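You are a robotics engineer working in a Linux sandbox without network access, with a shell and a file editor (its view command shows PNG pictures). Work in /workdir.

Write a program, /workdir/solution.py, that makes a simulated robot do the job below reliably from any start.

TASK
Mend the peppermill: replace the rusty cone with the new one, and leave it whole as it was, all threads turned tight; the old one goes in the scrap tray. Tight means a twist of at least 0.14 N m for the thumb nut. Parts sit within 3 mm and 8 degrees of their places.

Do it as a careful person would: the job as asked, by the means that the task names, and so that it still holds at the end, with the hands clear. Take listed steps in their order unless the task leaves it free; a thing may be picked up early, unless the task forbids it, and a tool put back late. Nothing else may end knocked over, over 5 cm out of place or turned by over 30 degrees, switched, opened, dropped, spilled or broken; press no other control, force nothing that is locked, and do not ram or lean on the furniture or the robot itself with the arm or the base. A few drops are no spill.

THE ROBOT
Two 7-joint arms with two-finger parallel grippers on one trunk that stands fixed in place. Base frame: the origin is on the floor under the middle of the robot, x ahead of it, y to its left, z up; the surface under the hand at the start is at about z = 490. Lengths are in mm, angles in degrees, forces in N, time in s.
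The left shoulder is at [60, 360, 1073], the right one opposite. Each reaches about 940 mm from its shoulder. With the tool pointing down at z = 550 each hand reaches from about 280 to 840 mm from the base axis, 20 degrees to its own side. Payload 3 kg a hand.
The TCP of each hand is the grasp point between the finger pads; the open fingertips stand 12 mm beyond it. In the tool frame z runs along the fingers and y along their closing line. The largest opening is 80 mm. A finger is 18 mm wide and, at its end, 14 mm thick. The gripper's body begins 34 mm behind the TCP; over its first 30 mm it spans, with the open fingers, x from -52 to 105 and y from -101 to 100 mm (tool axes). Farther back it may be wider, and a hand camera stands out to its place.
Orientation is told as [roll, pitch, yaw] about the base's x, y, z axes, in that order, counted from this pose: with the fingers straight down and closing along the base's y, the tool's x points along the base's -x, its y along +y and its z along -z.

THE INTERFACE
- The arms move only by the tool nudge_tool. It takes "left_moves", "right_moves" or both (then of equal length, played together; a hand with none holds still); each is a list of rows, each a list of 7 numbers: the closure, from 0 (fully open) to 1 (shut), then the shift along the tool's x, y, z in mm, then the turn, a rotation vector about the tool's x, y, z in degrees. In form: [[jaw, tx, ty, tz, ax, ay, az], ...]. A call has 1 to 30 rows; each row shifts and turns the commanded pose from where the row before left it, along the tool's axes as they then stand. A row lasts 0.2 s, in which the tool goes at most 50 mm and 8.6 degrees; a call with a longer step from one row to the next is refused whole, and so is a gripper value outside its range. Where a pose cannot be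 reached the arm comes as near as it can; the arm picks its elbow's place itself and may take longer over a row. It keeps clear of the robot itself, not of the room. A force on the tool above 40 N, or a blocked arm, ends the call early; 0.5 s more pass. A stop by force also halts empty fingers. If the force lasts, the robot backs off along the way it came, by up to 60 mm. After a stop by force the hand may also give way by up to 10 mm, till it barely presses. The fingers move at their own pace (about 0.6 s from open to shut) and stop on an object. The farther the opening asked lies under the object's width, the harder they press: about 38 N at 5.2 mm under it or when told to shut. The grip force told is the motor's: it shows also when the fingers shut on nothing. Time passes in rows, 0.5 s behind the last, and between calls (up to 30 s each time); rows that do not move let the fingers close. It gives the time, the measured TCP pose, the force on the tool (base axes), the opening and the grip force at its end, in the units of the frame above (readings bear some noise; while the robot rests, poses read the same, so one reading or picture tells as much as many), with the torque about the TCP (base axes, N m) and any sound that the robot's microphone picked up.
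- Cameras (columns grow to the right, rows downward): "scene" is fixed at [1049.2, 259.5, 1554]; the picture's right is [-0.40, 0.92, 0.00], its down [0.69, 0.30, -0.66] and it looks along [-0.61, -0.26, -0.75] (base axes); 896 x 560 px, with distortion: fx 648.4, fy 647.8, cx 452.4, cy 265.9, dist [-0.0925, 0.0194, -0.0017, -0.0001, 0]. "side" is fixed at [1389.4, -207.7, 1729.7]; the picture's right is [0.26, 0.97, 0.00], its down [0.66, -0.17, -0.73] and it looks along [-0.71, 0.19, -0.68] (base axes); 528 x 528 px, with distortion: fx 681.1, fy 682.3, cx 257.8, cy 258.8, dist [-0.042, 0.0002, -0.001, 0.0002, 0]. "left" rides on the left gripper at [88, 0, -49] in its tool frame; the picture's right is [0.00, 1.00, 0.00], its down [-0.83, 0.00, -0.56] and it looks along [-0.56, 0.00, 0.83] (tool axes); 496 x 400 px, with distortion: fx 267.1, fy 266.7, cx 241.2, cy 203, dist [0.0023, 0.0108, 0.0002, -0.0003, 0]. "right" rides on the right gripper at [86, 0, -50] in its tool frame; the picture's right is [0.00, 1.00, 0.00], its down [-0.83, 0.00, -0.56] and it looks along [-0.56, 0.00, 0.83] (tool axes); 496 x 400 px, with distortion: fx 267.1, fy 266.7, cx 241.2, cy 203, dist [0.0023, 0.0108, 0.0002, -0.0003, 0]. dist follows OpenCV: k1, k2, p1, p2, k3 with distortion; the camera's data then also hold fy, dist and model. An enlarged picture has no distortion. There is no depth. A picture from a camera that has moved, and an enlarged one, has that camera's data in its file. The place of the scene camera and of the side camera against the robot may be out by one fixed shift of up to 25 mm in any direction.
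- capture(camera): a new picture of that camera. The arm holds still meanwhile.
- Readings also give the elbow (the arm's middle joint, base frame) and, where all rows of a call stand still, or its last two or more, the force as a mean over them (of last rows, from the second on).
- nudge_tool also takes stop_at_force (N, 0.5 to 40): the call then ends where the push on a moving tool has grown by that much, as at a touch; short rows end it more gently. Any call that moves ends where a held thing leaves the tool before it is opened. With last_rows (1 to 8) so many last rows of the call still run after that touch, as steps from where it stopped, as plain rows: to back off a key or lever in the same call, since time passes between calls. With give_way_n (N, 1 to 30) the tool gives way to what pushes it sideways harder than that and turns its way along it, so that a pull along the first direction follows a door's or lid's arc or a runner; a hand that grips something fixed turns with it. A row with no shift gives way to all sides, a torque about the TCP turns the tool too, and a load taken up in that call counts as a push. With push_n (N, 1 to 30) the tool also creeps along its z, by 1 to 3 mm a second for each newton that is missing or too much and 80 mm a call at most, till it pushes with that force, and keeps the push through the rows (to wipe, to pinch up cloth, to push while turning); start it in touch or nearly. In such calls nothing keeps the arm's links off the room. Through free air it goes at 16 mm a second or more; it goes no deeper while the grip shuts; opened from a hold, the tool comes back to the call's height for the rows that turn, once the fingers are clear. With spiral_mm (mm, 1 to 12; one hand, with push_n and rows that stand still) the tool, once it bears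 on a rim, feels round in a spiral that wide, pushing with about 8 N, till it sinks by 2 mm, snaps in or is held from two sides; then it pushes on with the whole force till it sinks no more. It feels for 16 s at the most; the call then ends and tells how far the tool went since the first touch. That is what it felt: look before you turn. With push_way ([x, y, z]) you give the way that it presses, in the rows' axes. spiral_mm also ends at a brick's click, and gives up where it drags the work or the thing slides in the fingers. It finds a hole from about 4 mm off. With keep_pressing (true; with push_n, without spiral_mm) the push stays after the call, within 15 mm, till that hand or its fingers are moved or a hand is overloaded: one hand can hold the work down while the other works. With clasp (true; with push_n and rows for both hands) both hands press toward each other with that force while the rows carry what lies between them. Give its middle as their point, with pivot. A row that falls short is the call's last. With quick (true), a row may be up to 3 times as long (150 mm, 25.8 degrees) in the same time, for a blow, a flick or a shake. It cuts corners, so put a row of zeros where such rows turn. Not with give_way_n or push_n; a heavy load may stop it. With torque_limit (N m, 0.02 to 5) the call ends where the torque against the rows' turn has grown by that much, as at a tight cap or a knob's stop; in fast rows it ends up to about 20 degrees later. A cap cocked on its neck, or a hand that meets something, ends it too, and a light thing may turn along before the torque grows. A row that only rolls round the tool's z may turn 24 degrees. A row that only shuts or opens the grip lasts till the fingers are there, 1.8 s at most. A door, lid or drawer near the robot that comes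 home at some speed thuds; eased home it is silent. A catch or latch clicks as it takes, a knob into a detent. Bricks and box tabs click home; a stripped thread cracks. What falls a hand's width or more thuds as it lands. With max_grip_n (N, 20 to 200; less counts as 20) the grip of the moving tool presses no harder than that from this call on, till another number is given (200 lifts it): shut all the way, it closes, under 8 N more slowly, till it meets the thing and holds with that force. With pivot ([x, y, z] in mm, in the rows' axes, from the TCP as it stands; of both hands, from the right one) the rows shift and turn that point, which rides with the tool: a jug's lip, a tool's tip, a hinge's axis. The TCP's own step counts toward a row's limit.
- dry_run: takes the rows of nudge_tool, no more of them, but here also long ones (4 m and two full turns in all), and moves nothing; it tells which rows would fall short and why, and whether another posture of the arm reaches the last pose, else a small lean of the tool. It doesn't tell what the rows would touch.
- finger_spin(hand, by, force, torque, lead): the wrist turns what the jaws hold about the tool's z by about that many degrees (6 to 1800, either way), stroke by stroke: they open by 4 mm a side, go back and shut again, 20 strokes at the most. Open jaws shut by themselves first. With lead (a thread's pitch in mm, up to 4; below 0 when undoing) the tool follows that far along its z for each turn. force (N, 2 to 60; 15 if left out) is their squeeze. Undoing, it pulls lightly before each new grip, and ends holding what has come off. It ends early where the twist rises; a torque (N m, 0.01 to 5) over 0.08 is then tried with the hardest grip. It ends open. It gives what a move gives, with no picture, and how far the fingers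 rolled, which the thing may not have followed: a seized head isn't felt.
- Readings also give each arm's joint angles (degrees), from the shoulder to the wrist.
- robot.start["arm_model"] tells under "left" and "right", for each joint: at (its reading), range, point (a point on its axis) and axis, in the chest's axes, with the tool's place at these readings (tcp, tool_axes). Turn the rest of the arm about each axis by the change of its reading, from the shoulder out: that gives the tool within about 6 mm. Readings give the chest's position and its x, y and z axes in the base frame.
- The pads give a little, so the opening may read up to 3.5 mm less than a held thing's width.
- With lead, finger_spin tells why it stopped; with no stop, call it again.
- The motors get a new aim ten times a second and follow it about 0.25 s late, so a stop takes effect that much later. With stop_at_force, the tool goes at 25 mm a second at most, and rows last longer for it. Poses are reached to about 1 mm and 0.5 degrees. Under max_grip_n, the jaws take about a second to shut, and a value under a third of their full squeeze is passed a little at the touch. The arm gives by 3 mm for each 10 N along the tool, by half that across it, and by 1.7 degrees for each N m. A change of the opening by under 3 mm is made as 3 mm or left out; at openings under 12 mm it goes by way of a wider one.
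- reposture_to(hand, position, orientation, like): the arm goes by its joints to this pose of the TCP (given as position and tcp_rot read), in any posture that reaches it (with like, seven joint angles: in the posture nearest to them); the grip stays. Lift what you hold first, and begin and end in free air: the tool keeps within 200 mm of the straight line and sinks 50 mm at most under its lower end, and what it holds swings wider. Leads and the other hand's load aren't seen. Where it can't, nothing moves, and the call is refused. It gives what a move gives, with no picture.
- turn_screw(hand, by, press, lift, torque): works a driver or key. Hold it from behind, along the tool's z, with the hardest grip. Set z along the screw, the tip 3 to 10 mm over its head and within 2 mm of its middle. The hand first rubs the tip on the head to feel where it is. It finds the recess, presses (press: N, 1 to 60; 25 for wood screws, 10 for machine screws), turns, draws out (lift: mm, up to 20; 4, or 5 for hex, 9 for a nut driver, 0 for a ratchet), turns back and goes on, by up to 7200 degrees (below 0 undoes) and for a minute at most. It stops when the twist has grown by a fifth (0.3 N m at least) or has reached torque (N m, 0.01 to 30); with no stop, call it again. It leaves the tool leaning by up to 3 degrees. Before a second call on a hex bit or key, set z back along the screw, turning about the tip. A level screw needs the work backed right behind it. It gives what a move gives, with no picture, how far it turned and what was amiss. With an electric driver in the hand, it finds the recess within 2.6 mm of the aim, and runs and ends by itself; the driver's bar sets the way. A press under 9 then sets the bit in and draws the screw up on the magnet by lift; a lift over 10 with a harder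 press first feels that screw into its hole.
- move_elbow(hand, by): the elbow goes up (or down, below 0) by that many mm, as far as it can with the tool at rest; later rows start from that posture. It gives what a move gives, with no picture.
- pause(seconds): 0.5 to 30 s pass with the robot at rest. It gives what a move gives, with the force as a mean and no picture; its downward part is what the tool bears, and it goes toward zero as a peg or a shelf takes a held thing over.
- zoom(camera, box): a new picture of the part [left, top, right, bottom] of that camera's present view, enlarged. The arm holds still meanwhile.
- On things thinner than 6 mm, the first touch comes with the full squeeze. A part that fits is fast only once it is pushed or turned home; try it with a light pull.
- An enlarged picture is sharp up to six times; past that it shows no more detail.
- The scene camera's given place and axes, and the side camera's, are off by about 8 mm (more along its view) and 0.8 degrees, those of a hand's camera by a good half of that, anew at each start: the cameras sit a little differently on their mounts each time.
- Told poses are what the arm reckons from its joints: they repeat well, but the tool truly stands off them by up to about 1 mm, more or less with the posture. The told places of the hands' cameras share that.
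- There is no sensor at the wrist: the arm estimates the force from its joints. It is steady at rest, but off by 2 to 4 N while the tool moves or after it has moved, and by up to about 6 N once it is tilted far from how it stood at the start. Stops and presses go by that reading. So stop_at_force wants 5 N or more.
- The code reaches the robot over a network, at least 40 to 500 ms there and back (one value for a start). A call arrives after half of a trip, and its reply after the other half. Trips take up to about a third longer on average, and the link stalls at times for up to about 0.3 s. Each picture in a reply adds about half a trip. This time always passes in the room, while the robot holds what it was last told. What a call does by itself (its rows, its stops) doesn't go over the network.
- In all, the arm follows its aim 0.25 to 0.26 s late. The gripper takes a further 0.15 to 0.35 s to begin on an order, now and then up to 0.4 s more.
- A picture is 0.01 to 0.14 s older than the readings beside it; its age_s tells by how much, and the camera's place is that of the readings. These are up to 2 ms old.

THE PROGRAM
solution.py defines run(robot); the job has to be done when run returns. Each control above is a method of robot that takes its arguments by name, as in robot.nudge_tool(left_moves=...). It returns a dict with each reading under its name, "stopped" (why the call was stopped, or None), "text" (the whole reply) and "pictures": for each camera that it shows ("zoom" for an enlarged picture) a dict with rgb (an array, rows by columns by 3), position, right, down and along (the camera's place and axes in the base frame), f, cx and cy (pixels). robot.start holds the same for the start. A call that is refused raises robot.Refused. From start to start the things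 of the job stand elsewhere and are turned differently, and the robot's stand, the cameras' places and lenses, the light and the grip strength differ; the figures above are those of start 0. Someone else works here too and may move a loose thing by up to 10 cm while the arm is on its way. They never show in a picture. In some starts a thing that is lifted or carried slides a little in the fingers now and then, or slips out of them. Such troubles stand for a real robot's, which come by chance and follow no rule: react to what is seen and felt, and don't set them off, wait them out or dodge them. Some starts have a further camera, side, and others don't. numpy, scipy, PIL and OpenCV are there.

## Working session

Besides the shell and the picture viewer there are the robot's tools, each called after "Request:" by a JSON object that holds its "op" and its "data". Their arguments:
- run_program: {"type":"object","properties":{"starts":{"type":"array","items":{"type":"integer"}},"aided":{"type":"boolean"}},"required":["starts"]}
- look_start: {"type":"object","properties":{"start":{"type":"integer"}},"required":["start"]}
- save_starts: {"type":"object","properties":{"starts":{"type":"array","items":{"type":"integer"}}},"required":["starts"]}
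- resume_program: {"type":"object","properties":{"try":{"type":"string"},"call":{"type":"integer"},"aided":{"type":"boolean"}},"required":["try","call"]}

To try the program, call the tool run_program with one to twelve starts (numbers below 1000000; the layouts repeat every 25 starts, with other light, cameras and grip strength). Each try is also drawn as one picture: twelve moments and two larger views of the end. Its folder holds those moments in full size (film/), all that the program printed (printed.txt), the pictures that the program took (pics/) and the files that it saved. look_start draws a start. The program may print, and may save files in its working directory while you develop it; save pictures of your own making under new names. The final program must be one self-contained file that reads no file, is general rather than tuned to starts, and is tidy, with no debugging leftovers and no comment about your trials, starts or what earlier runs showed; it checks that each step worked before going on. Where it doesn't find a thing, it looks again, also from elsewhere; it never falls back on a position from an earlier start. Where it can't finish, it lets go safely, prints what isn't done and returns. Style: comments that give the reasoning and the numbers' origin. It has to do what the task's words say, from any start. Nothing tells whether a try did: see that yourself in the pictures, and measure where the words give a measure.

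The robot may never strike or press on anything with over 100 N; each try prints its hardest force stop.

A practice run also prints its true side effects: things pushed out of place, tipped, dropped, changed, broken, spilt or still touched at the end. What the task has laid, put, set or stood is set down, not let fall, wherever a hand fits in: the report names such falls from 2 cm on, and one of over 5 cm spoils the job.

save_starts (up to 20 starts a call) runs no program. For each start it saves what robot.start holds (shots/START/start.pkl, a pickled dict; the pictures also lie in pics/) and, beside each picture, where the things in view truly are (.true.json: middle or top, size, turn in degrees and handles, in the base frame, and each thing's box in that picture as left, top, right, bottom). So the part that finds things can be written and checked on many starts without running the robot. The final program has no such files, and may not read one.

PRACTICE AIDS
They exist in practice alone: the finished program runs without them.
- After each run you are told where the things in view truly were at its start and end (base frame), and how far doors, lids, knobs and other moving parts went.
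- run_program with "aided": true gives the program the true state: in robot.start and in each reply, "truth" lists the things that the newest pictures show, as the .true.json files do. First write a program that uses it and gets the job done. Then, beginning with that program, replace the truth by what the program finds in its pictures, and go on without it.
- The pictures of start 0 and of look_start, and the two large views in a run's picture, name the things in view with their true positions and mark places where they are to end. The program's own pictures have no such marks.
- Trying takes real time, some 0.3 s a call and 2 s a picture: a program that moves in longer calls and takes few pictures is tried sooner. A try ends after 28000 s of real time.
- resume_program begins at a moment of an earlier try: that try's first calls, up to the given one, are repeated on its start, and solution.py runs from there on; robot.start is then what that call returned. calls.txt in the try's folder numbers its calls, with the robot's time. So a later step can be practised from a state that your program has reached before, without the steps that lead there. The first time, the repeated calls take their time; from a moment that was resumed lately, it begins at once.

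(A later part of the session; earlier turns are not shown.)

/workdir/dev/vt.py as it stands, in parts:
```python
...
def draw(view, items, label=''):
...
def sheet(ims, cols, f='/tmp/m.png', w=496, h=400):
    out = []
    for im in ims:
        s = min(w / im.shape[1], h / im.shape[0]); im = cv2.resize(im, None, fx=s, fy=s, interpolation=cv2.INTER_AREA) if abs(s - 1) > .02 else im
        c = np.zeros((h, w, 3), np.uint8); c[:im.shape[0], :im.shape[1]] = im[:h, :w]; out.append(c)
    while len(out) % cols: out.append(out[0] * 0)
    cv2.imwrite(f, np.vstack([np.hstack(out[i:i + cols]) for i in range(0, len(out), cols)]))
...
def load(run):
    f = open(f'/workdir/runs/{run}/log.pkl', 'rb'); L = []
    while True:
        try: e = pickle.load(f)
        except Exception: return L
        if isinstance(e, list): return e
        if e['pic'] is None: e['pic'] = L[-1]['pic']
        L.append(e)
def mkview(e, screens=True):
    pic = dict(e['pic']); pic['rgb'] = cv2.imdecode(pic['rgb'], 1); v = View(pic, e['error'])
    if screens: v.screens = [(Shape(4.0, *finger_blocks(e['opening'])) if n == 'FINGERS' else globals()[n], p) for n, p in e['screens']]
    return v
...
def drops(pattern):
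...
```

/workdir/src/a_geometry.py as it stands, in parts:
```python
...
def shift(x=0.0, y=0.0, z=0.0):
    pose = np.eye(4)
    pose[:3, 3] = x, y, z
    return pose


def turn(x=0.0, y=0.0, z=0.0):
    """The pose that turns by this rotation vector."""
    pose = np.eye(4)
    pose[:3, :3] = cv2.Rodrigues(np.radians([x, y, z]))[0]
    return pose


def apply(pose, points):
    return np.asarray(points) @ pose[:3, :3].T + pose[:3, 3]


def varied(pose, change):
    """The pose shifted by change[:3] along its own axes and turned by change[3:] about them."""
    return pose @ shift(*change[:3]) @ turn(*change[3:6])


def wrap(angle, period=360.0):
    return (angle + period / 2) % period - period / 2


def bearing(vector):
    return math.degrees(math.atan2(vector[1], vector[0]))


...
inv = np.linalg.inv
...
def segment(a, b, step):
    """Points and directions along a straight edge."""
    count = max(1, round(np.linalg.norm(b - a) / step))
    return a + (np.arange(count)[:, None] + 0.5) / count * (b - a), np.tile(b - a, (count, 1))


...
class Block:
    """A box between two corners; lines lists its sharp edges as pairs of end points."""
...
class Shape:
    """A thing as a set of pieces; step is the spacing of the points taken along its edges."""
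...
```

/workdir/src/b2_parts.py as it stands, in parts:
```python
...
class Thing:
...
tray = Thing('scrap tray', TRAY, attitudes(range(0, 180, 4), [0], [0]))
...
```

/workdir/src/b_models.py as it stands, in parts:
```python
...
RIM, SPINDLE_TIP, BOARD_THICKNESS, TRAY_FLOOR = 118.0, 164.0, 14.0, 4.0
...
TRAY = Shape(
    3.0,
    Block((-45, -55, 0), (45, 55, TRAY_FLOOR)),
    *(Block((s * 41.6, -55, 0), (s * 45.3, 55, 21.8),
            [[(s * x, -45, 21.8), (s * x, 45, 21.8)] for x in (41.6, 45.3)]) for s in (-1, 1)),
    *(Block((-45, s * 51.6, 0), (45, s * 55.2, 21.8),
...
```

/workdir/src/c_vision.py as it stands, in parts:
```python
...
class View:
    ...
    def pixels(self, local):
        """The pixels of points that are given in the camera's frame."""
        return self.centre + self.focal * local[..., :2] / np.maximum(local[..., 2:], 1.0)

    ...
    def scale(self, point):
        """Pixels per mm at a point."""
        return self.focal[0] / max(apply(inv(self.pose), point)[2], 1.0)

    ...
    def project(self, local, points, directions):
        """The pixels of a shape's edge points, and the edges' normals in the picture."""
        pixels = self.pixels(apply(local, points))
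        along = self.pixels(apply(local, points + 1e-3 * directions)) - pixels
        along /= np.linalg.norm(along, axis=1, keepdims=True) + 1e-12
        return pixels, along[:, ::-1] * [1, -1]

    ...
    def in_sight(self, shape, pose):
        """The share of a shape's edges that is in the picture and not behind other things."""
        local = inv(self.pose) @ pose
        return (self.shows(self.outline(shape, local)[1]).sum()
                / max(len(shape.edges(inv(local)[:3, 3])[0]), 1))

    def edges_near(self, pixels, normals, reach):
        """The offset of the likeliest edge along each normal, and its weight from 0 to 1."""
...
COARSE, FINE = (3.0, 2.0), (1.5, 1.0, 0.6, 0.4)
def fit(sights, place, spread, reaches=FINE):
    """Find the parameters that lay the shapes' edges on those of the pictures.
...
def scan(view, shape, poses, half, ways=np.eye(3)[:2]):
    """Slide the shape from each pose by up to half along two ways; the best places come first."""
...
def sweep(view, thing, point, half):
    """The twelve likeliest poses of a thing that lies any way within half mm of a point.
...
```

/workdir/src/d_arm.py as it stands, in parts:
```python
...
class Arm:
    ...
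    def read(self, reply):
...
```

Request:
{"op": "run_program", "data": {"starts": [0,2,3,5,7,8,12,14,16,18,20,23], "aided": true}}

```text
start 0: the program ran to its end; ended at 65 s after 26 calls; force stops 0; side effects: none; picture: runs/023_start0/film.png
truly, at the start (base frame, mm): peppermill middle [718.0, 46.0, 866.0], turned -69.0 degrees; new cone middle [739.0, 168.0, 806.0], turned -175.0 degrees; mill bridge middle [722.0, 48.0, 908.0], turned -69.0 degrees; setting wheel middle [722.0, 48.0, 921.0], turned -69.0 degrees; mill crank middle [736.0, 10.0, 946.0], turned -69.0 degrees; thumb nut middle [722.0, 48.0, 951.0], turned -69.0 degrees; rusty cone middle [722.0, 48.0, 894.0], turned -69.0 degrees; scrap tray top [683.0, -125.0, 788.0], turned -89.0 degrees; scrap tray middle [683.0, -125.0, 795.0], turned -89.0 degrees
truly, at the end (base frame, mm): peppermill middle [718.0, 46.0, 866.0], turned -69.0 degrees; new cone middle [739.0, 168.0, 806.0], turned -175.0 degrees; mill bridge middle [722.0, 48.0, 908.0], turned -69.0 degrees; setting wheel middle [722.0, 48.0, 921.0], turned -69.0 degrees; mill crank middle [736.0, 10.0, 946.0], turned -69.0 degrees; thumb nut middle [722.0, 48.0, 951.0], turned -69.0 degrees; rusty cone middle [722.0, 48.0, 894.0], turned -69.0 degrees; scrap tray top [683.0, -125.0, 788.0], turned -89.0 degrees; scrap tray middle [683.0, -125.0, 795.0], turned -89.0 degrees; green work board middle [754.0, 35.0, 777.0], turned -89.0 degrees
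EXC NameError: name '_truth' is not defined

start 2: the program ran to its end; ended at 61 s after 26 calls; force stops 0; side effects: none; picture: runs/023_start2/film.png
truly, at the start (base frame, mm): peppermill middle [767.0, 52.0, 866.0], turned -72.0 degrees; new cone middle [707.0, 185.0, 806.0], turned -11.0 degrees; mill bridge middle [771.0, 54.0, 908.0], turned -72.0 degrees; setting wheel middle [771.0, 54.0, 921.0], turned -72.0 degrees; mill crank middle [784.0, 16.0, 946.0], turned -72.0 degrees; thumb nut middle [771.0, 54.0, 951.0], turned -72.0 degrees; rusty cone middle [771.0, 54.0, 894.0], turned -72.0 degrees; scrap tray top [701.0, -99.0, 788.0], turned -83.0 degrees; scrap tray middle [701.0, -99.0, 795.0], turned -83.0 degrees
truly, at the end (base frame, mm): peppermill middle [767.0, 52.0, 866.0], turned -72.0 degrees; new cone middle [707.0, 185.0, 806.0], turned -11.0 degrees; mill bridge middle [771.0, 54.0, 908.0], turned -72.0 degrees; setting wheel middle [771.0, 54.0, 921.0], turned -72.0 degrees; mill crank middle [784.0, 16.0, 946.0], turned -72.0 degrees; thumb nut middle [771.0, 54.0, 951.0], turned -72.0 degrees; rusty cone middle [771.0, 54.0, 894.0], turned -72.0 degrees; scrap tray top [701.0, -99.0, 788.0], turned -83.0 degrees; scrap tray middle [701.0, -99.0, 795.0], turned -83.0 degrees; green work board middle [757.0, 66.0, 777.0], turned -83.0 degrees
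EXC NameError: name '_truth' is not defined

start 3: the program ran to its end; ended at 63 s after 26 calls; force stops 0; side effects: none; picture: runs/023_start3/film.png
truly, at the start (base frame, mm): peppermill middle [763.0, 182.0, 866.0], turned -95.0 degrees; new cone middle [743.0, 315.0, 806.0], turned 7.0 degrees; mill bridge middle [767.0, 181.0, 908.0], turned -95.0 degrees; setting wheel middle [767.0, 181.0, 921.0], turned -95.0 degrees; mill crank middle [763.0, 141.0, 946.0], turned -95.0 degrees; thumb nut middle [767.0, 181.0, 951.0], turned -95.0 degrees; rusty cone middle [767.0, 181.0, 894.0], turned -95.0 degrees; scrap tray top [685.0, -24.0, 788.0], turned -89.0 degrees; scrap tray middle [685.0, -24.0, 795.0], turned -89.0 degrees
truly, at the end (base frame, mm): peppermill middle [763.0, 182.0, 866.0], turned -95.0 degrees; new cone middle [743.0, 315.0, 806.0], turned 7.0 degrees; mill bridge middle [767.0, 181.0, 908.0], turned -95.0 degrees; setting wheel middle [767.0, 181.0, 921.0], turned -95.0 degrees; mill crank middle [763.0, 141.0, 946.0], turned -95.0 degrees; thumb nut middle [767.0, 181.0, 951.0], turned -95.0 degrees; rusty cone middle [767.0, 181.0, 894.0], turned -95.0 degrees; scrap tray top [685.0, -24.0, 788.0], turned -89.0 degrees; scrap tray middle [685.0, -24.0, 795.0], turned -89.0 degrees; green work board middle [756.0, 136.0, 777.0], turned -89.0 degrees
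EXC NameError: name '_truth' is not defined

start 5: the program ran to its end; ended at 55 s after 26 calls; force stops 0; side effects: none; picture: runs/023_start5/film.png
truly, at the start (base frame, mm): peppermill middle [805.0, 150.0, 866.0], turned -110.0 degrees; new cone middle [724.0, 280.0, 806.0], turned -92.0 degrees; mill bridge middle [810.0, 149.0, 908.0], turned -110.0 degrees; setting wheel middle [810.0, 149.0, 921.0], turned -110.0 degrees; mill crank middle [796.0, 111.0, 946.0], turned -110.0 degrees; thumb nut middle [810.0, 149.0, 951.0], turned -110.0 degrees; rusty cone middle [810.0, 149.0, 894.0], turned -110.0 degrees; scrap tray top [677.0, -27.0, 788.0], turned -92.0 degrees; scrap tray middle [677.0, -27.0, 795.0], turned -92.0 degrees
truly, at the end (base frame, mm): peppermill middle [805.0, 150.0, 866.0], turned -110.0 degrees; new cone middle [724.0, 280.0, 806.0], turned -92.0 degrees; mill bridge middle [810.0, 149.0, 908.0], turned -110.0 degrees; setting wheel middle [810.0, 149.0, 921.0], turned -110.0 degrees; mill crank middle [796.0, 111.0, 946.0], turned -110.0 degrees; thumb nut middle [810.0, 149.0, 951.0], turned -110.0 degrees; rusty cone middle [810.0, 149.0, 894.0], turned -110.0 degrees; scrap tray top [677.0, -27.0, 788.0], turned -92.0 degrees; scrap tray middle [677.0, -27.0, 795.0], turned -92.0 degrees; green work board middle [758.0, 128.0, 777.0], turned -92.0 degrees
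EXC NameError: name '_truth' is not defined

start 7: the program ran to its end; ended at 58 s after 26 calls; force stops 0; side effects: none; picture: runs/023_start7/film.png
truly, at the start (base frame, mm): peppermill middle [725.0, 119.0, 866.0], turned -63.0 degrees; new cone middle [708.0, 250.0, 806.0], turned -168.0 degrees; mill bridge middle [729.0, 121.0, 908.0], turned -63.0 degrees; setting wheel middle [729.0, 121.0, 921.0], turned -63.0 degrees; mill crank middle [747.0, 86.0, 946.0], turned -63.0 degrees; thumb nut middle [729.0, 121.0, 951.0], turned -63.0 degrees; rusty cone middle [729.0, 122.0, 894.0], turned -63.0 degrees; scrap tray top [638.0, -58.0, 788.0], turned -88.0 degrees; scrap tray middle [638.0, -58.0, 795.0], turned -88.0 degrees; green work board middle [707.0, 103.0, 777.0], turned -88.0 degrees
truly, at the end (base frame, mm): peppermill middle [725.0, 119.0, 866.0], turned -63.0 degrees; new cone middle [708.0, 250.0, 806.0], turned -168.0 degrees; mill bridge middle [729.0, 121.0, 908.0], turned -63.0 degrees; setting wheel middle [729.0, 121.0, 921.0], turned -63.0 degrees; mill crank middle [747.0, 86.0, 946.0], turned -63.0 degrees; thumb nut middle [729.0, 121.0, 951.0], turned -63.0 degrees; rusty cone middle [729.0, 122.0, 894.0], turned -63.0 degrees; scrap tray top [638.0, -58.0, 788.0], turned -88.0 degrees; scrap tray middle [638.0, -58.0, 795.0], turned -88.0 degrees; green work board middle [707.0, 103.0, 777.0], turned -88.0 degrees
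EXC NameError: name '_truth' is not defined

start 8: the program ran to its end; ended at 56 s after 26 calls; force stops 0; side effects: none; picture: runs/023_start8/film.png
truly, at the start (base frame, mm): peppermill middle [768.0, 14.0, 866.0], turned -118.0 degrees; new cone middle [789.0, 163.0, 806.0], turned -138.0 degrees; mill bridge middle [771.0, 12.0, 908.0], turned -118.0 degrees; setting wheel middle [771.0, 12.0, 921.0], turned -118.0 degrees; mill crank middle [752.0, -24.0, 946.0], turned -118.0 degrees; thumb nut middle [771.0, 11.0, 951.0], turned -118.0 degrees; rusty cone middle [772.0, 12.0, 894.0], turned -118.0 degrees; scrap tray top [731.0, -153.0, 788.0], turned -87.0 degrees; scrap tray middle [731.0, -153.0, 795.0], turned -87.0 degrees
truly, at the end (base frame, mm): peppermill middle [768.0, 14.0, 866.0], turned -118.0 degrees; new cone middle [789.0, 163.0, 806.0], turned -138.0 degrees; mill bridge middle [771.0, 12.0, 908.0], turned -118.0 degrees; setting wheel middle [771.0, 12.0, 921.0], turned -118.0 degrees; mill crank middle [752.0, -24.0, 946.0], turned -118.0 degrees; thumb nut middle [771.0, 11.0, 951.0], turned -118.0 degrees; rusty cone middle [772.0, 12.0, 894.0], turned -118.0 degrees; scrap tray top [731.0, -153.0, 788.0], turned -87.0 degrees; scrap tray middle [731.0, -153.0, 795.0], turned -87.0 degrees; green work board middle [799.0, 8.0, 777.0], turned -87.0 degrees
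EXC NameError: name '_truth' is not defined

start 12: the program ran to its end; ended at 55 s after 26 calls; force stops 0; side effects: none; picture: runs/023_start12/film.png
truly, at the start (base frame, mm): peppermill middle [736.0, 92.0, 866.0], turned -109.0 degrees; new cone middle [708.0, 248.0, 806.0], turned 1.0 degrees; mill bridge middle [741.0, 91.0, 908.0], turned -109.0 degrees; setting wheel middle [741.0, 91.0, 921.0], turned -109.0 degrees; mill crank middle [727.0, 53.0, 946.0], turned -109.0 degrees; thumb nut middle [741.0, 91.0, 951.0], turned -109.0 degrees; rusty cone middle [741.0, 91.0, 894.0], turned -109.0 degrees; scrap tray top [623.0, -66.0, 788.0], turned -93.0 degrees; scrap tray middle [623.0, -66.0, 795.0], turned -93.0 degrees
truly, at the end (base frame, mm): peppermill middle [736.0, 92.0, 866.0], turned -109.0 degrees; new cone middle [708.0, 248.0, 806.0], turned 1.0 degrees; mill bridge middle [741.0, 91.0, 908.0], turned -109.0 degrees; setting wheel middle [741.0, 91.0, 921.0], turned -109.0 degrees; mill crank middle [727.0, 53.0, 946.0], turned -109.0 degrees; thumb nut middle [741.0, 91.0, 951.0], turned -109.0 degrees; rusty cone middle [741.0, 91.0, 894.0], turned -109.0 degrees; scrap tray top [623.0, -66.0, 788.0], turned -93.0 degrees; scrap tray middle [623.0, -66.0, 795.0], turned -93.0 degrees; green work board middle [705.0, 89.0, 777.0], turned -93.0 degrees
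EXC NameError: name '_truth' is not defined

start 14: the program ran to its end; ended at 54 s after 26 calls; force stops 0; side effects: none; picture: runs/023_start14/film.png
truly, at the start (base frame, mm): peppermill middle [688.0, -26.0, 866.0], turned -76.0 degrees; new cone middle [727.0, 105.0, 806.0], turned -108.0 degrees; mill bridge middle [693.0, -25.0, 908.0], turned -76.0 degrees; setting wheel middle [693.0, -25.0, 921.0], turned -76.0 degrees; mill crank middle [702.0, -64.0, 946.0], turned -76.0 degrees; thumb nut middle [693.0, -25.0, 951.0], turned -76.0 degrees; rusty cone middle [693.0, -25.0, 894.0], turned -76.0 degrees; scrap tray top [676.0, -188.0, 788.0], turned -85.0 degrees; scrap tray middle [676.0, -188.0, 795.0], turned -85.0 degrees
truly, at the end (base frame, mm): peppermill middle [688.0, -26.0, 866.0], turned -76.0 degrees; new cone middle [727.0, 105.0, 806.0], turned -108.0 degrees; mill bridge middle [693.0, -25.0, 908.0], turned -76.0 degrees; setting wheel middle [693.0, -25.0, 921.0], turned -76.0 degrees; mill crank middle [702.0, -64.0, 946.0], turned -76.0 degrees; thumb nut middle [693.0, -25.0, 951.0], turned -76.0 degrees; rusty cone middle [693.0, -25.0, 894.0], turned -76.0 degrees; scrap tray top [676.0, -188.0, 788.0], turned -85.0 degrees; scrap tray middle [676.0, -188.0, 795.0], turned -85.0 degrees; green work board middle [737.0, -24.0, 777.0], turned -85.0 degrees
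EXC NameError: name '_truth' is not defined

start 16: the program ran to its end; ended at 68 s after 26 calls; force stops 0; side effects: none; picture: runs/023_start16/film.png
truly, at the start (base frame, mm): peppermill middle [652.0, 98.0, 866.0], turned -69.0 degrees; new cone middle [701.0, 288.0, 806.0], turned -97.0 degrees; mill bridge middle [656.0, 100.0, 908.0], turned -69.0 degrees; setting wheel middle [656.0, 100.0, 921.0], turned -69.0 degrees; mill crank middle [670.0, 62.0, 946.0], turned -69.0 degrees; thumb nut middle [656.0, 100.0, 951.0], turned -69.0 degrees; rusty cone middle [656.0, 100.0, 894.0], turned -69.0 degrees; scrap tray top [625.0, -78.0, 788.0], turned -90.0 degrees; scrap tray middle [625.0, -78.0, 795.0], turned -90.0 degrees
truly, at the end (base frame, mm): peppermill middle [652.0, 98.0, 866.0], turned -69.0 degrees; new cone middle [701.0, 288.0, 806.0], turned -97.0 degrees; mill bridge middle [656.0, 100.0, 908.0], turned -69.0 degrees; setting wheel middle [656.0, 100.0, 921.0], turned -69.0 degrees; mill crank middle [670.0, 62.0, 946.0], turned -69.0 degrees; thumb nut middle [656.0, 100.0, 951.0], turned -69.0 degrees; rusty cone middle [656.0, 100.0, 894.0], turned -69.0 degrees; scrap tray top [625.0, -78.0, 788.0], turned -90.0 degrees; scrap tray middle [625.0, -78.0, 795.0], turned -90.0 degrees; green work board middle [700.0, 80.0, 777.0], turned -90.0 degrees
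EXC NameError: name '_truth' is not defined

start 18: the program ran to its end; ended at 58 s after 26 calls; force stops 0; side effects: none; picture: runs/023_start18/film.png
truly, at the start (base frame, mm): peppermill middle [738.0, 91.0, 866.0], turned -111.0 degrees; new cone middle [723.0, 258.0, 806.0], turned 45.0 degrees; mill bridge middle [743.0, 90.0, 908.0], turned -111.0 degrees; setting wheel middle [743.0, 90.0, 921.0], turned -111.0 degrees; mill crank middle [728.0, 52.0, 946.0], turned -111.0 degrees; thumb nut middle [743.0, 90.0, 951.0], turned -111.0 degrees; rusty cone middle [743.0, 90.0, 894.0], turned -111.0 degrees; scrap tray top [681.0, -86.0, 788.0], turned -91.0 degrees; scrap tray middle [681.0, -86.0, 795.0], turned -91.0 degrees
truly, at the end (base frame, mm): peppermill middle [738.0, 91.0, 866.0], turned -111.0 degrees; new cone middle [723.0, 258.0, 806.0], turned 45.0 degrees; mill bridge middle [743.0, 90.0, 908.0], turned -111.0 degrees; setting wheel middle [743.0, 90.0, 921.0], turned -111.0 degrees; mill crank middle [728.0, 52.0, 946.0], turned -111.0 degrees; thumb nut middle [743.0, 90.0, 951.0], turned -111.0 degrees; rusty cone middle [743.0, 90.0, 894.0], turned -111.0 degrees; scrap tray top [681.0, -86.0, 788.0], turned -91.0 degrees; scrap tray middle [681.0, -86.0, 795.0], turned -91.0 degrees; green work board middle [759.0, 71.0, 777.0], turned -91.0 degrees
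EXC NameError: name '_truth' is not defined

start 20: the program ran to its end; ended at 61 s after 26 calls; force stops 0; side effects: none; picture: runs/023_start20/film.png
truly, at the start (base frame, mm): peppermill middle [708.0, 14.0, 866.0], turned -93.0 degrees; new cone middle [737.0, 152.0, 806.0], turned 88.0 degrees; mill bridge middle [712.0, 14.0, 908.0], turned -93.0 degrees; setting wheel middle [712.0, 14.0, 921.0], turned -93.0 degrees; mill crank middle [710.0, -27.0, 946.0], turned -93.0 degrees; thumb nut middle [712.0, 14.0, 951.0], turned -93.0 degrees; rusty cone middle [712.0, 14.0, 894.0], turned -93.0 degrees; scrap tray top [675.0, -178.0, 788.0], turned -90.0 degrees; scrap tray middle [675.0, -178.0, 795.0], turned -90.0 degrees
truly, at the end (base frame, mm): peppermill middle [708.0, 14.0, 866.0], turned -93.0 degrees; new cone middle [737.0, 152.0, 806.0], turned 88.0 degrees; mill bridge middle [712.0, 14.0, 908.0], turned -93.0 degrees; setting wheel middle [712.0, 14.0, 921.0], turned -93.0 degrees; mill crank middle [710.0, -27.0, 946.0], turned -93.0 degrees; thumb nut middle [712.0, 14.0, 951.0], turned -93.0 degrees; rusty cone middle [712.0, 14.0, 894.0], turned -93.0 degrees; scrap tray top [675.0, -178.0, 788.0], turned -90.0 degrees; scrap tray middle [675.0, -178.0, 795.0], turned -90.0 degrees; green work board middle [750.0, -20.0, 777.0], turned -90.0 degrees
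EXC NameError: name '_truth' is not defined

start 23: the program ran to its end; ended at 61 s after 26 calls; force stops 0; side effects: none; picture: runs/023_start23/film.png
truly, at the start (base frame, mm): peppermill middle [792.0, 77.0, 866.0], turned -132.0 degrees; new cone middle [771.0, 257.0, 806.0], turned 117.0 degrees; mill bridge middle [796.0, 74.0, 908.0], turned -132.0 degrees; setting wheel middle [796.0, 74.0, 921.0], turned -132.0 degrees; mill crank middle [769.0, 44.0, 946.0], turned -132.0 degrees; thumb nut middle [796.0, 74.0, 951.0], turned -132.0 degrees; rusty cone middle [796.0, 74.0, 894.0], turned -132.0 degrees; scrap tray top [728.0, -101.0, 788.0], turned -92.0 degrees; scrap tray middle [728.0, -101.0, 795.0], turned -92.0 degrees
truly, at the end (base frame, mm): peppermill middle [792.0, 77.0, 866.0], turned -132.0 degrees; new cone middle [771.0, 257.0, 806.0], turned 117.0 degrees; mill bridge middle [796.0, 74.0, 908.0], turned -132.0 degrees; setting wheel middle [796.0, 74.0, 921.0], turned -132.0 degrees; mill crank middle [769.0, 44.0, 946.0], turned -132.0 degrees; thumb nut middle [796.0, 74.0, 951.0], turned -132.0 degrees; rusty cone middle [796.0, 74.0, 894.0], turned -132.0 degrees; scrap tray top [728.0, -101.0, 788.0], turned -92.0 degrees; scrap tray middle [728.0, -101.0, 795.0], turned -92.0 degrees; green work board middle [808.0, 55.0, 777.0], turned -92.0 degrees
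EXC NameError: name '_truth' is not defined
```

```bash
cd /workdir; cat > /tmp/ds.py <<'E'
exec(open('/workdir/dev/vt.py').read())
THINGS={t.name:t for t in (nut,crank,wheel,bridge,old_cone,new_cone,tray)}
def pairs():
    out=[]
    for e in drops('023_*'):
        out.append(dict(run=e['run'],thing=e['part'],point=e['point'],views=e['views'],truth=e['truth'],mill=e['mill'],board=e['board']))
    for d in sorted(glob.glob('/workdir/runs/022_*')):
        run=d.split('/')[-1]; L=[e for e in load(run) if e['tag']=='sweep']
        for a,b in zip(L[::2],L[1::2]):
            out.append(dict(run=run,thing=a['thing'],point=a['point'],views=[a,b],truth=b['truth'],mill=b['mill'],board=b['board']))
    return out
def tr(e):
    return e['truth'].get(e['thing']) or e['truth'].get('mill '+e['thing'])
def traypose(t): return shift(*t['centre'][:2],t['foot_top_z'][0])@turn(z=t['yaw'])
E
cat > /tmp/t2.py <<'E'
exec(open('/tmp/ds.py').read())
P=[e for e in pairs() if e['thing']=='scrap tray']
ims=[]
for e in P:
    t=tr(e); d=np.linalg.norm(e['point'][:2]-t['centre'][:2])
    if d>130: continue
    V=[mkview(v) for v in e['views']]
    x,s=fit([(v,TRAY) for v in V],lambda x:[inv(v.pose)@varied(traypose(t),x) for v in V],[.5,.5,.5,.2,.2,.5])
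    print(e['run'],round(d),'%.2f'%s,x,[round(v.in_sight(TRAY,traypose(t)),2) for v in V], [round(v.scale(t['centre']),2) for v in V])
    for v in V[:1]:
        p=varied(traypose(t),x); im=draw(v,[(TRAY,p)],e['run']); u=v.pixels(apply(inv(v.pose),t['centre'])).astype(int); u=np.clip(u,[150,120],[346,274])
        ims.append(cv2.resize(im[u[1]-120:u[1]+120,u[0]-150:u[0]+150],None,fx=2,fy=2,interpolation=cv2.INTER_CUBIC))
sheet(ims[:6],3,w=600,h=480)
E
python3 /tmp/t2.py
```

```text
023_start0 78 0.77 [-0.41 -0.12 -0.4  -0.05  0.08  0.17] [np.float64(1.0), np.float64(1.0)] [np.float64(1.57), np.float64(1.62)]
023_start12 74 0.56 [-0.35 -0.75 -0.33 -0.06  0.    0.29] [np.float64(0.66), np.float64(1.0)] [np.float64(1.72), np.float64(1.43)]
023_start14 76 0.82 [ 0.81 -1.1  -0.01  0.12  0.01 -0.19] [np.float64(1.0), np.float64(1.0)] [np.float64(1.53), np.float64(1.63)]
023_start16 34 0.61 [-1.31  0.19  0.08 -0.08 -0.1   0.11] [np.float64(1.0), np.float64(1.0)] [np.float64(1.5), np.float64(1.41)]
023_start18 74 0.69 [ 0.34 -0.53  0.15 -0.04  0.01  0.01] [np.float64(0.89), np.float64(1.0)] [np.float64(1.61), np.float64(1.58)]
023_start2 77 0.83 [-0.64  0.09 -0.7  -0.01  0.   -0.33] [np.float64(1.0), np.float64(1.0)] [np.float64(1.55), np.float64(1.56)]
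023_start20 76 0.81 [-0.08  0.05 -0.26  0.04 -0.12  0.03] [np.float64(1.0), np.float64(1.0)] [np.float64(1.53), np.float64(1.55)]
023_start23 69 0.44 [-1.13  0.54 -0.11  0.06 -0.    0.39] [np.float64(1.0), np.float64(1.0)] [np.float64(1.34), np.float64(1.55)]
023_start3 75 0.65 [ 0.41  0.47 -0.49 -0.03  0.12  0.4 ] [np.float64(0.8), np.float64(1.0)] [np.float64(1.63), np.float64(1.49)]
023_start7 75 0.62 [-0.51  1.   -0.88 -0.11  0.04  0.41] [np.float64(0.76), np.float64(1.0)] [np.float64(1.65), np.float64(1.43)]
023_start8 80 0.69 [-0.57 -0.81  0.71  0.09  0.   -0.5 ] [np.float64(1.0), np.float64(1.0)] [np.float64(1.55), np.float64(1.64)]
022_start1 77 0.83 [-0.72 -0.01 -0.46  0.05 -0.05  0.12] [np.float64(1.0), np.float64(1.0)] [np.float64(1.55), np.float64(1.53)]
022_start1 63 0.69 [-0.79 -0.02  0.08  0.1   0.05  0.23] [np.float64(1.0), np.float64(0.77)] [np.float64(1.36), np.float64(1.67)]
022_start1 109 0.73 [-0.89 -0.04  0.15  0.02 -0.13  0.13] [np.float64(1.0), np.float64(0.92)] [np.float64(1.34), np.float64(1.48)]
022_start10 78 0.61 [ 0.44  0.13 -0.73 -0.04  0.12 -0.17] [np.float64(0.79), np.float64(0.9)] [np.float64(1.64), np.float64(1.51)]
022_start4 63 0.74 [ 0.15  0.26 -0.19  0.09  0.04  0.03] [np.float64(1.0), np.float64(0.84)] [np.float64(1.33), np.float64(1.63)]
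022_start6 78 0.68 [-0.58  0.15 -0.03  0.05 -0.04  0.04] [np.float64(0.97), np.float64(1.0)] [np.float64(1.53), np.float64(1.57)]
022_start6 62 0.82 [-0.35 -0.09 -0.14  0.1   0.05 -0.07] [np.float64(1.0), np.float64(0.92)] [np.float64(1.28), np.float64(1.54)]
022_start6 105 0.78 [-0.05  0.12 -0.46 -0.02  0.04 -0.02] [np.float64(0.89), np.float64(0.83)] [np.float64(0.94), np.float64(0.99)]
022_start6 64 0.65 [-0.61 -0.08 -0.28  0.1   0.01  0.22] [np.float64(1.0), np.float64(0.66)] [np.float64(1.32), np.float64(1.8)]
```

View /tmp/m.png

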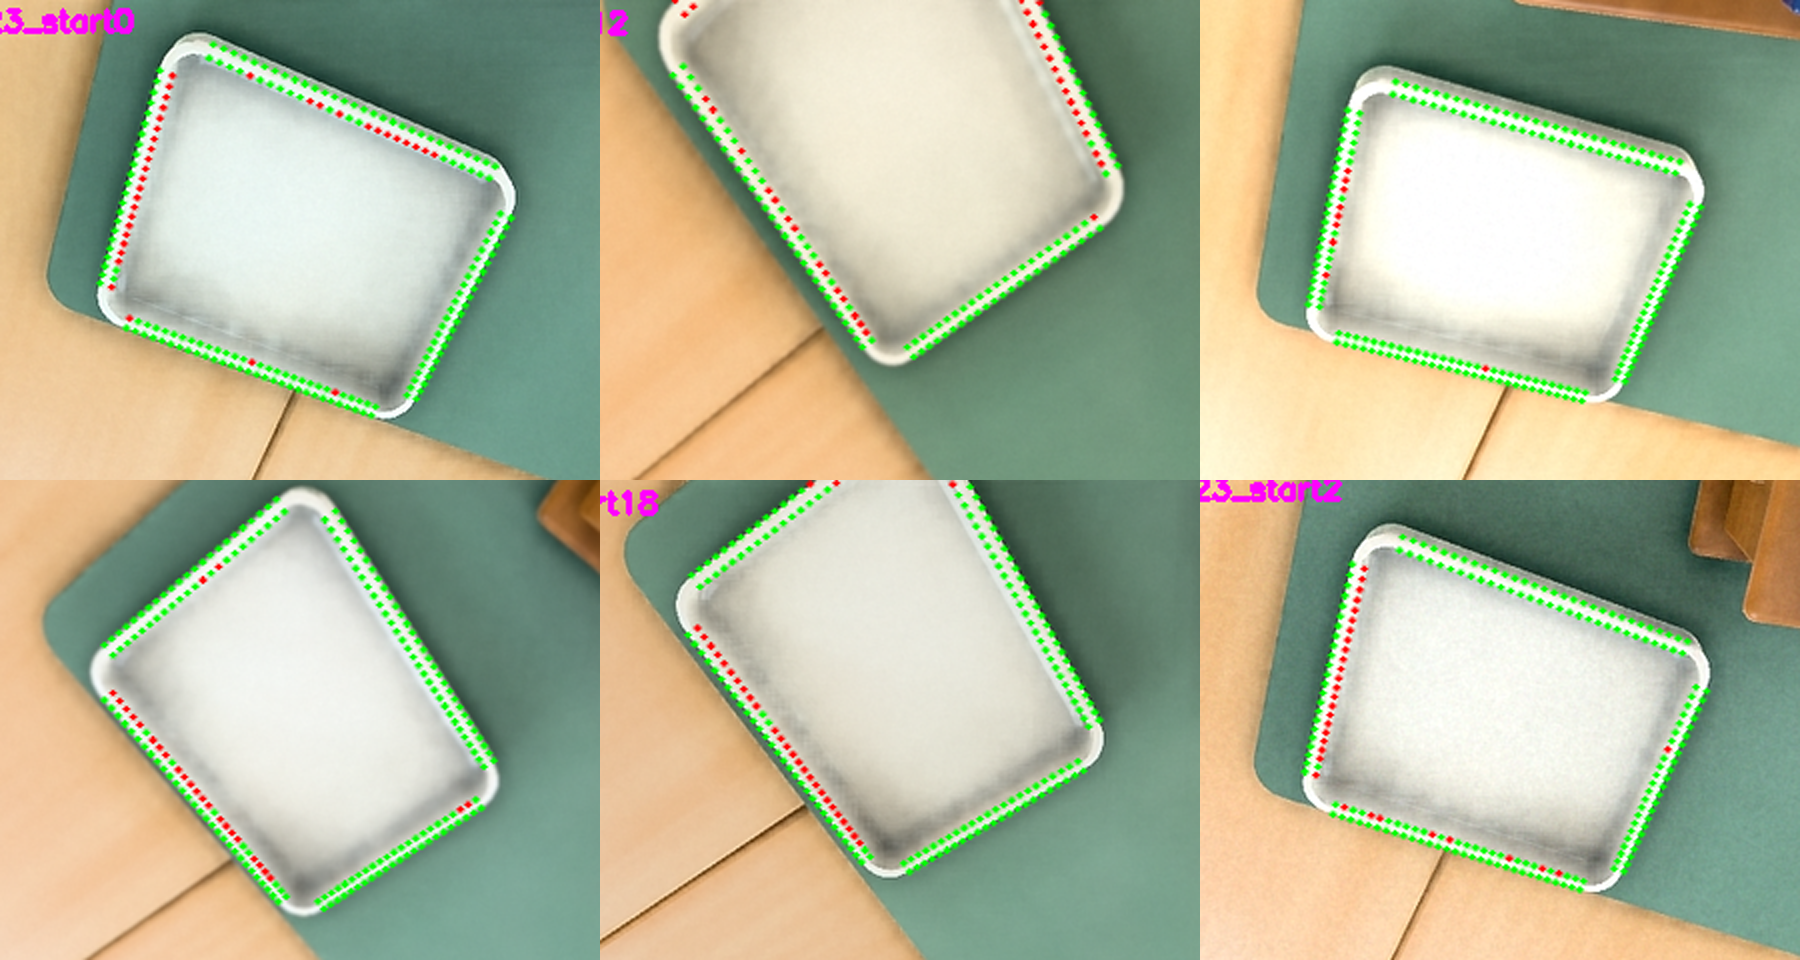

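```bash
cd /workdir; cat > /tmp/t3.py <<'E'
exec(open('/tmp/ds.py').read())
P=[e for e in pairs() if e['thing']=='scrap tray' and np.linalg.norm(e['point'][:2]-tr(e)['centre'][:2])<130]
VV=[[mkview(v) for v in e['views']] for e in P]
def mk(foot,inner=True,inset=0):
    return Shape(3.0, Block((-45,-55,0),(45,55,TRAY_FLOOR)),
    *(Block((s*41.6,-55,0),(s*45.3,55,21.8),[[(s*x,-45,z),(s*x,45,z)] for x,z in [(45.3,21.8)]+[(41.6,21.8)]*inner+[(45.3-inset,foot)]*(foot is not None)]) for s in (-1,1)),
    *(Block((-45,s*51.6,0),(45,s*55.2,21.8),[[(-35,s*y,z),(35,s*y,z)] for y,z in [(55.2,21.8)]+[(51.6,21.8)]*inner+[(55.2-inset,foot)]*(foot is not None)]) for s in (-1,1)))
for foot in (None,0.2,1,2,3,4):
  for inner in (1,0):
    S=mk(foot,inner); r=[]
    for e,V in zip(P,VV):
        x,s=fit([(v,S) for v in V],lambda x:[inv(v.pose)@varied(traypose(tr(e)),x) for v in V],[.5,.5,.5,.2,.2,.5]); r.append(s)
    print(foot,inner,'%.3f min %.2f'%(np.mean(r),min(r)))
E
python3 /tmp/t3.py
```

```text
None 1 0.700 min 0.44
None 0 0.822 min 0.63
0.2 1 0.653 min 0.39
0.2 0 0.707 min 0.49
1 1 0.651 min 0.41
1 0 0.706 min 0.48
2 1 0.661 min 0.46
2 0 0.715 min 0.51
3 1 0.673 min 0.50
3 0 0.728 min 0.51
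4 1 0.689 min 0.52
4 0 0.752 min 0.52
```

```bash
cd /workdir; cat >> /tmp/t3.py <<'E'
E
python3 - <<'E'
src=open('/tmp/t3.py').read().split('for foot in')[0]; exec(src)
for foot in (1,2.5,4,6):
  out=[]
  for inset in (0,0.5,1,1.5,2,3):
    S=Shape(3.0,*mk(None).pieces); 
    r=[]
    for e,V in zip(P,VV):
        x,s=fit([(v,TRAY) for v in V],lambda x:[inv(v.pose)@varied(traypose(tr(e)),x) for v in V],[.5,.5,.5,.2,.2,.5]); p=varied(traypose(tr(e)),x)
        for v in V:
            eye=apply(inv(p),v.pose[:3,3])
            for ax,h,l in ((0,45.3,45),(1,55.2,35)):
                if abs(eye[ax])>h+50:
                    a=np.zeros(3);a[ax]=np.sign(eye[ax])*(h-inset);a[2]=foot;b=a.copy();a[1-ax]=-l;b[1-ax]=l
                    px,n=v.project(inv(v.pose)@p,*segment(a,b,3)); o,w=v.edges_near(px,n,2.5); ok=w>.5
                    if ok.sum()>10: r.append(np.median(abs(o[ok])))
    out.append('%.2f'%np.median(r))
  print(foot,out,len(r))
E
```

```text
1 ['1.89', '1.52', '0.84', '0.35', '0.77', '1.99'] 20
2.5 ['1.78', '1.00', '0.40', '0.48', '1.30', '2.24'] 20
4 ['1.13', '0.57', '0.32', '1.02', '1.83', '2.36'] 20
6 ['0.51', '0.36', '1.00', '1.75', '2.37', '1.00'] 15
```

```bash
cd /workdir; cat > /tmp/t4.py <<'E'
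exec(open('/tmp/t3.py').read().split('for foot in')[0])
import sys
def tri2(first, second, shape, pose, lean=10, pre=True):
    camera, other = inv(first.pose), inv(second.pose)
    if pre: pose = next(iter(scan(first, shape, [pose @ turn(z=a) for a in (-2,0,2)], shape.size/12)), pose)
    x, _ = fit([(first, shape)], lambda x: [camera @ varied(pose, x)], [8, 8, 8, lean, lean, 10], COARSE + FINE[:-1])
    pose = varied(pose, x)
    ray = apply(pose, shape.middle) - first.pose[:3, 3]
    ways = np.outer([1, 0], ray / np.linalg.norm(ray))
    pose = next(iter(scan(second, shape, [pose], 25, ways)), pose)
    x, share = fit([(first, shape), (second, shape)],
                   lambda x: [camera @ shift(*x[6:]) @ varied(pose, x), other @ shift(*-x[6:]) @ varied(pose, x)],
                   [4, 4, 4, lean, lean, 10, 0.3, 0.3, 0.3], COARSE + FINE)
    return share, varied(pose, x)
def trial(S, **kw):
    th=Thing('t',S,tray.attitudes); res=[]
    for e,V in zip(P,VV):
        hits=[]
        for a,b in (V,V[::-1]):
            for p in sweep(a,th,e['point'],S.size+18):
                s,p=tri2(a,b,S,p,**kw); s*=min(1,*(2*v.in_sight(S,p) for v in V)); hits.append((s-0.04*max(abs(p[2,3]-784)-2,0) if abs(p[2,3]-784)<abs(p[2,3]-770) or 1 else s,p))
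        s,p=max(hits,key=lambda h:h[0]); T=traypose(tr(e))
        good=lambda p: np.linalg.norm(p[:3,3]-T[:3,3])<3 and abs(wrap(bearing(p[:3,0])-bearing(T[:3,0]),180))<3
        res.append('%s%.2f'%('' if good(p) else 'X',s))
    return ' '.join(res)
for foot in eval(sys.argv[1]):
  for inner in (1,0):
    for kw in (dict(lean=10,pre=False),dict(lean=.2,pre=False),dict(lean=.2,pre=True)):
        t=time.time(); print(foot,inner,kw,trial(mk(foot,inner),**kw),'%.0fs'%(time.time()-t),flush=True)
E
(timeout 570 python3 /tmp/t4.py '[None]' > /tmp/o1 &  timeout 570 python3 /tmp/t4.py '[7]' > /tmp/o2; wait); cat /tmp/o1 /tmp/o2
```

```text
None 1 {'lean': 10, 'pre': False} X0.68 X0.60 0.72 X0.39 0.57 0.72 X0.60 X0.43 X0.67 X0.48 0.66 X0.42 0.76 X0.25 0.70 0.75 X0.66 X0.29 X-2.25 0.67 75s
None 1 {'lean': 0.2, 'pre': False} 0.86 0.58 X0.70 X0.37 X0.50 0.82 0.76 X0.37 0.71 X0.38 0.77 X0.75 0.75 X0.23 0.68 0.74 X0.66 0.74 X-2.57 0.66 75s
None 1 {'lean': 0.2, 'pre': True} 0.86 0.58 0.80 X0.37 X0.59 0.83 X0.77 X0.57 0.71 0.64 0.78 0.89 0.75 X0.21 0.67 0.74 0.76 0.81 X-2.53 0.66 99s
None 0 {'lean': 10, 'pre': False} X0.43 0.79 X0.48 X0.79 X0.61 X0.59 X0.80 X0.85 X0.62 0.77 X0.85 0.88 X0.32 X0.50 0.83 0.89 X0.50 0.78 X-2.09 X0.73 50s
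None 0 {'lean': 0.2, 'pre': False} X0.52 X0.71 X0.80 X0.74 X0.54 X0.43 X0.85 X0.69 X0.71 X0.72 X0.70 X0.58 0.78 X0.33 X0.55 0.88 0.83 0.94 X-2.21 X0.65 49s
None 0 {'lean': 0.2, 'pre': True} X0.53 X0.69 X0.85 X0.57 X0.56 0.99 X0.85 X0.29 X0.73 X0.72 0.91 1.00 0.85 X0.75 X0.71 0.89 0.79 0.94 X-2.21 X0.49 64s
7 1 {'lean': 10, 'pre': False} X0.77 0.61 0.73 0.73 X0.45 0.85 X0.46 X0.35 X0.34 0.53 0.79 X0.75 0.79 X0.36 0.72 0.78 0.77 0.85 X-2.09 0.72 94s
7 1 {'lean': 0.2, 'pre': False} X0.76 0.60 X0.67 0.64 X0.55 0.85 X0.69 X0.31 0.72 X0.56 0.79 0.90 0.76 X0.33 0.69 0.77 0.78 0.84 X-2.36 0.71 98s
7 1 {'lean': 0.2, 'pre': True} 0.87 0.60 X0.69 X0.57 X0.55 0.85 X0.75 X0.49 0.72 0.66 0.78 0.90 0.76 X0.08 0.69 0.77 0.78 0.84 X-2.02 0.71 122s
7 0 {'lean': 10, 'pre': False} X0.60 0.73 0.87 X0.77 X0.49 0.99 X0.71 X0.82 0.68 X0.69 0.92 0.73 X0.48 X0.37 X0.60 0.92 0.92 0.93 X-2.73 X0.69 69s
7 0 {'lean': 0.2, 'pre': False} X0.48 0.74 X0.50 X0.57 X0.28 0.99 X0.66 X0.57 X0.37 X0.68 0.91 1.00 0.80 X0.66 X0.66 0.91 0.92 0.92 X-2.28 0.68 55s
7 0 {'lean': 0.2, 'pre': True} X0.48 0.71 X0.60 X0.43 X0.45 0.99 X0.65 X0.23 X0.51 X0.68 0.91 1.00 0.86 X0.65 X0.68 0.91 0.91 0.92 X-2.29 0.69 44s
```

```bash
cd /workdir; cat > /tmp/t5.py <<'E'
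exec(open('/tmp/t4.py').read().split('for foot in eval')[0])
S=mk(7,1); th=Thing('t',S,tray.attitudes)
def err(p,T): return np.r_[p[:3,3]-T[:3,3], wrap(bearing(p[:3,0])-bearing(T[:3,0]),180)].round(1)
for e,V in zip(P,VV):
    T=traypose(tr(e)); hits=[]; near=[]
    for a,b in (V,V[::-1]):
        c=sweep(a,th,e['point'],S.size+18); k=int(np.argmin([np.linalg.norm(err(p,T)) for p in c])); near.append((k,err(c[k],T)))
        for p in c:
            s,p=tri2(a,b,S,p,lean=.2); s*=min(1,*(2*v.in_sight(S,p) for v in V)); hits.append((s,p))
    s,p=max(hits,key=lambda h:h[0]); print(e['run'],'%.2f'%s,err(p,T),near)
E
python3 /tmp/t5.py | sed 's/array//g'
```

```text
023_start0 0.87 [-0.   0.3 -1.5  0.2] [(0, ([-4.2,  1.3, -2.7,  1. ])), (0, ([-4.2,  1.3, -2.7, -3. ]))]
023_start12 0.60 [-0.8  0.4 -0.8  0.4] [(0, ([-2.6,  0.8, -2.5,  1. ])), (0, ([-8.7,  0.8, -2.5,  1. ]))]
023_start14 0.69 [-1.3  2.8 -0.2 -0.3] [(0, ([-3. ,  0.9, -2.2,  1. ])), (0, ([-6. ,  0.9, -2.2,  1. ]))]
023_start16 0.57 [ 0.2  5.6 -0.3  0.1] [(0, ([-1.5,  3.7, -2.5,  2. ])), (0, ([-7.5,  3.7, -2.5,  6. ]))]
023_start18 0.55 [-0.7  3.  -0.3  0.1] [(0, ([-3.1,  3.9, -2.6, -1. ])), (0, ([-0.1,  3.9, -2.6, -1. ]))]
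023_start2 0.85 [ 0.2  0.5 -1.7 -0.3] [(0, ([-1.9,  0.7, -3.2, -1. ])), (0, ([-1.9,  0.7, -3.2, -1. ]))]
023_start20 0.75 [ 0.3  3.8 -1.1 -0. ] [(0, ([-3.8,  0.7, -2.8,  2. ])), (0, ([-3.8,  0.7, -2.8, -2. ]))]
023_start23 0.49 [-2.8  7.1 -1.6  0.3] [(0, ([-2.5,  3.7, -2.2,  0. ])), (0, ([ 3.5,  6.7, -2.2,  0. ]))]
023_start3 0.72 [ 0.5 -0.5 -1.4  0.4] [(0, ([-1.2,  2.1, -2.8, -3. ])), (0, ([-7.2,  2.1, -2.8,  5. ]))]
023_start7 0.66 [ 1.   0.5 -1.7  0.5] [(0, ([-1. ,  4. , -2.8, -4. ])), (0, ([-7. ,  4. , -2.8,  4. ]))]
023_start8 0.78 [-0.6  0.6  0.2 -0.5] [(0, ([-4.4, -0.3, -2.6, -1. ])), (0, ([-1.4,  2.7, -2.6, -1. ]))]
022_start1 0.90 [-0.1  0.8 -0.4  0.2] [(0, ([-2.3,  3.4, -2.3,  2. ])), (0, ([-5.3,  3.4, -2.3, -2. ]))]
022_start1 0.76 [-0.2  0.6 -0.8  0.2] [(0, ([-2.3,  4.3, -2.3, -2. ])), (0, ([ 0.7,  1.3, -2.3, -6. ]))]
022_start1 0.47 [ -2.4  -2.6 -27.5   0.3] [(9, ([ 2.3, 18.6, -2.3, 18. ])), (7, ([ 2.3, 18.6, -2.3,  6. ]))]
022_start10 0.71 [-0.1 -0.8 -2.4 -0.2] [(0, ([-0.6,  1.7, -3.1, -4. ])), (0, ([ 2.4, -1.3, -3.1,  0. ]))]
022_start4 0.77 [ 0.2 -0.3 -0.3  0.1] [(0, ([ 3.6, -0.1, -2.3,  2. ])), (0, ([ 0.6, -0.1, -2.3,  2. ]))]
022_start6 0.78 [ 0.3  0.8 -0.5  0.1] [(0, ([-4.7,  3.2, -2.3,  4. ])), (0, ([-1.7,  3.2, -2.3,  0. ]))]
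022_start6 0.84 [-0.1  0.3 -0.4  0. ] [(0, ([-2.3, -1.7, -2.3,  0. ])), (0, ([ 0.7,  1.3, -2.3,  0. ]))]
022_start6 0.30 [  7.8  54.   60.  -89.5] [(2, ([ 49.2,  81.3, 101.7,   0. ])), (6, ([ 49.2,  75.3, 101.7,   0. ]))]
022_start6 0.71 [-0.2  0.4 -1.   0.2] [(0, ([-4.9,  0.6, -2.6,  0. ])), (0, ([ 1.1,  0.6, -2.6,  0. ]))]
```

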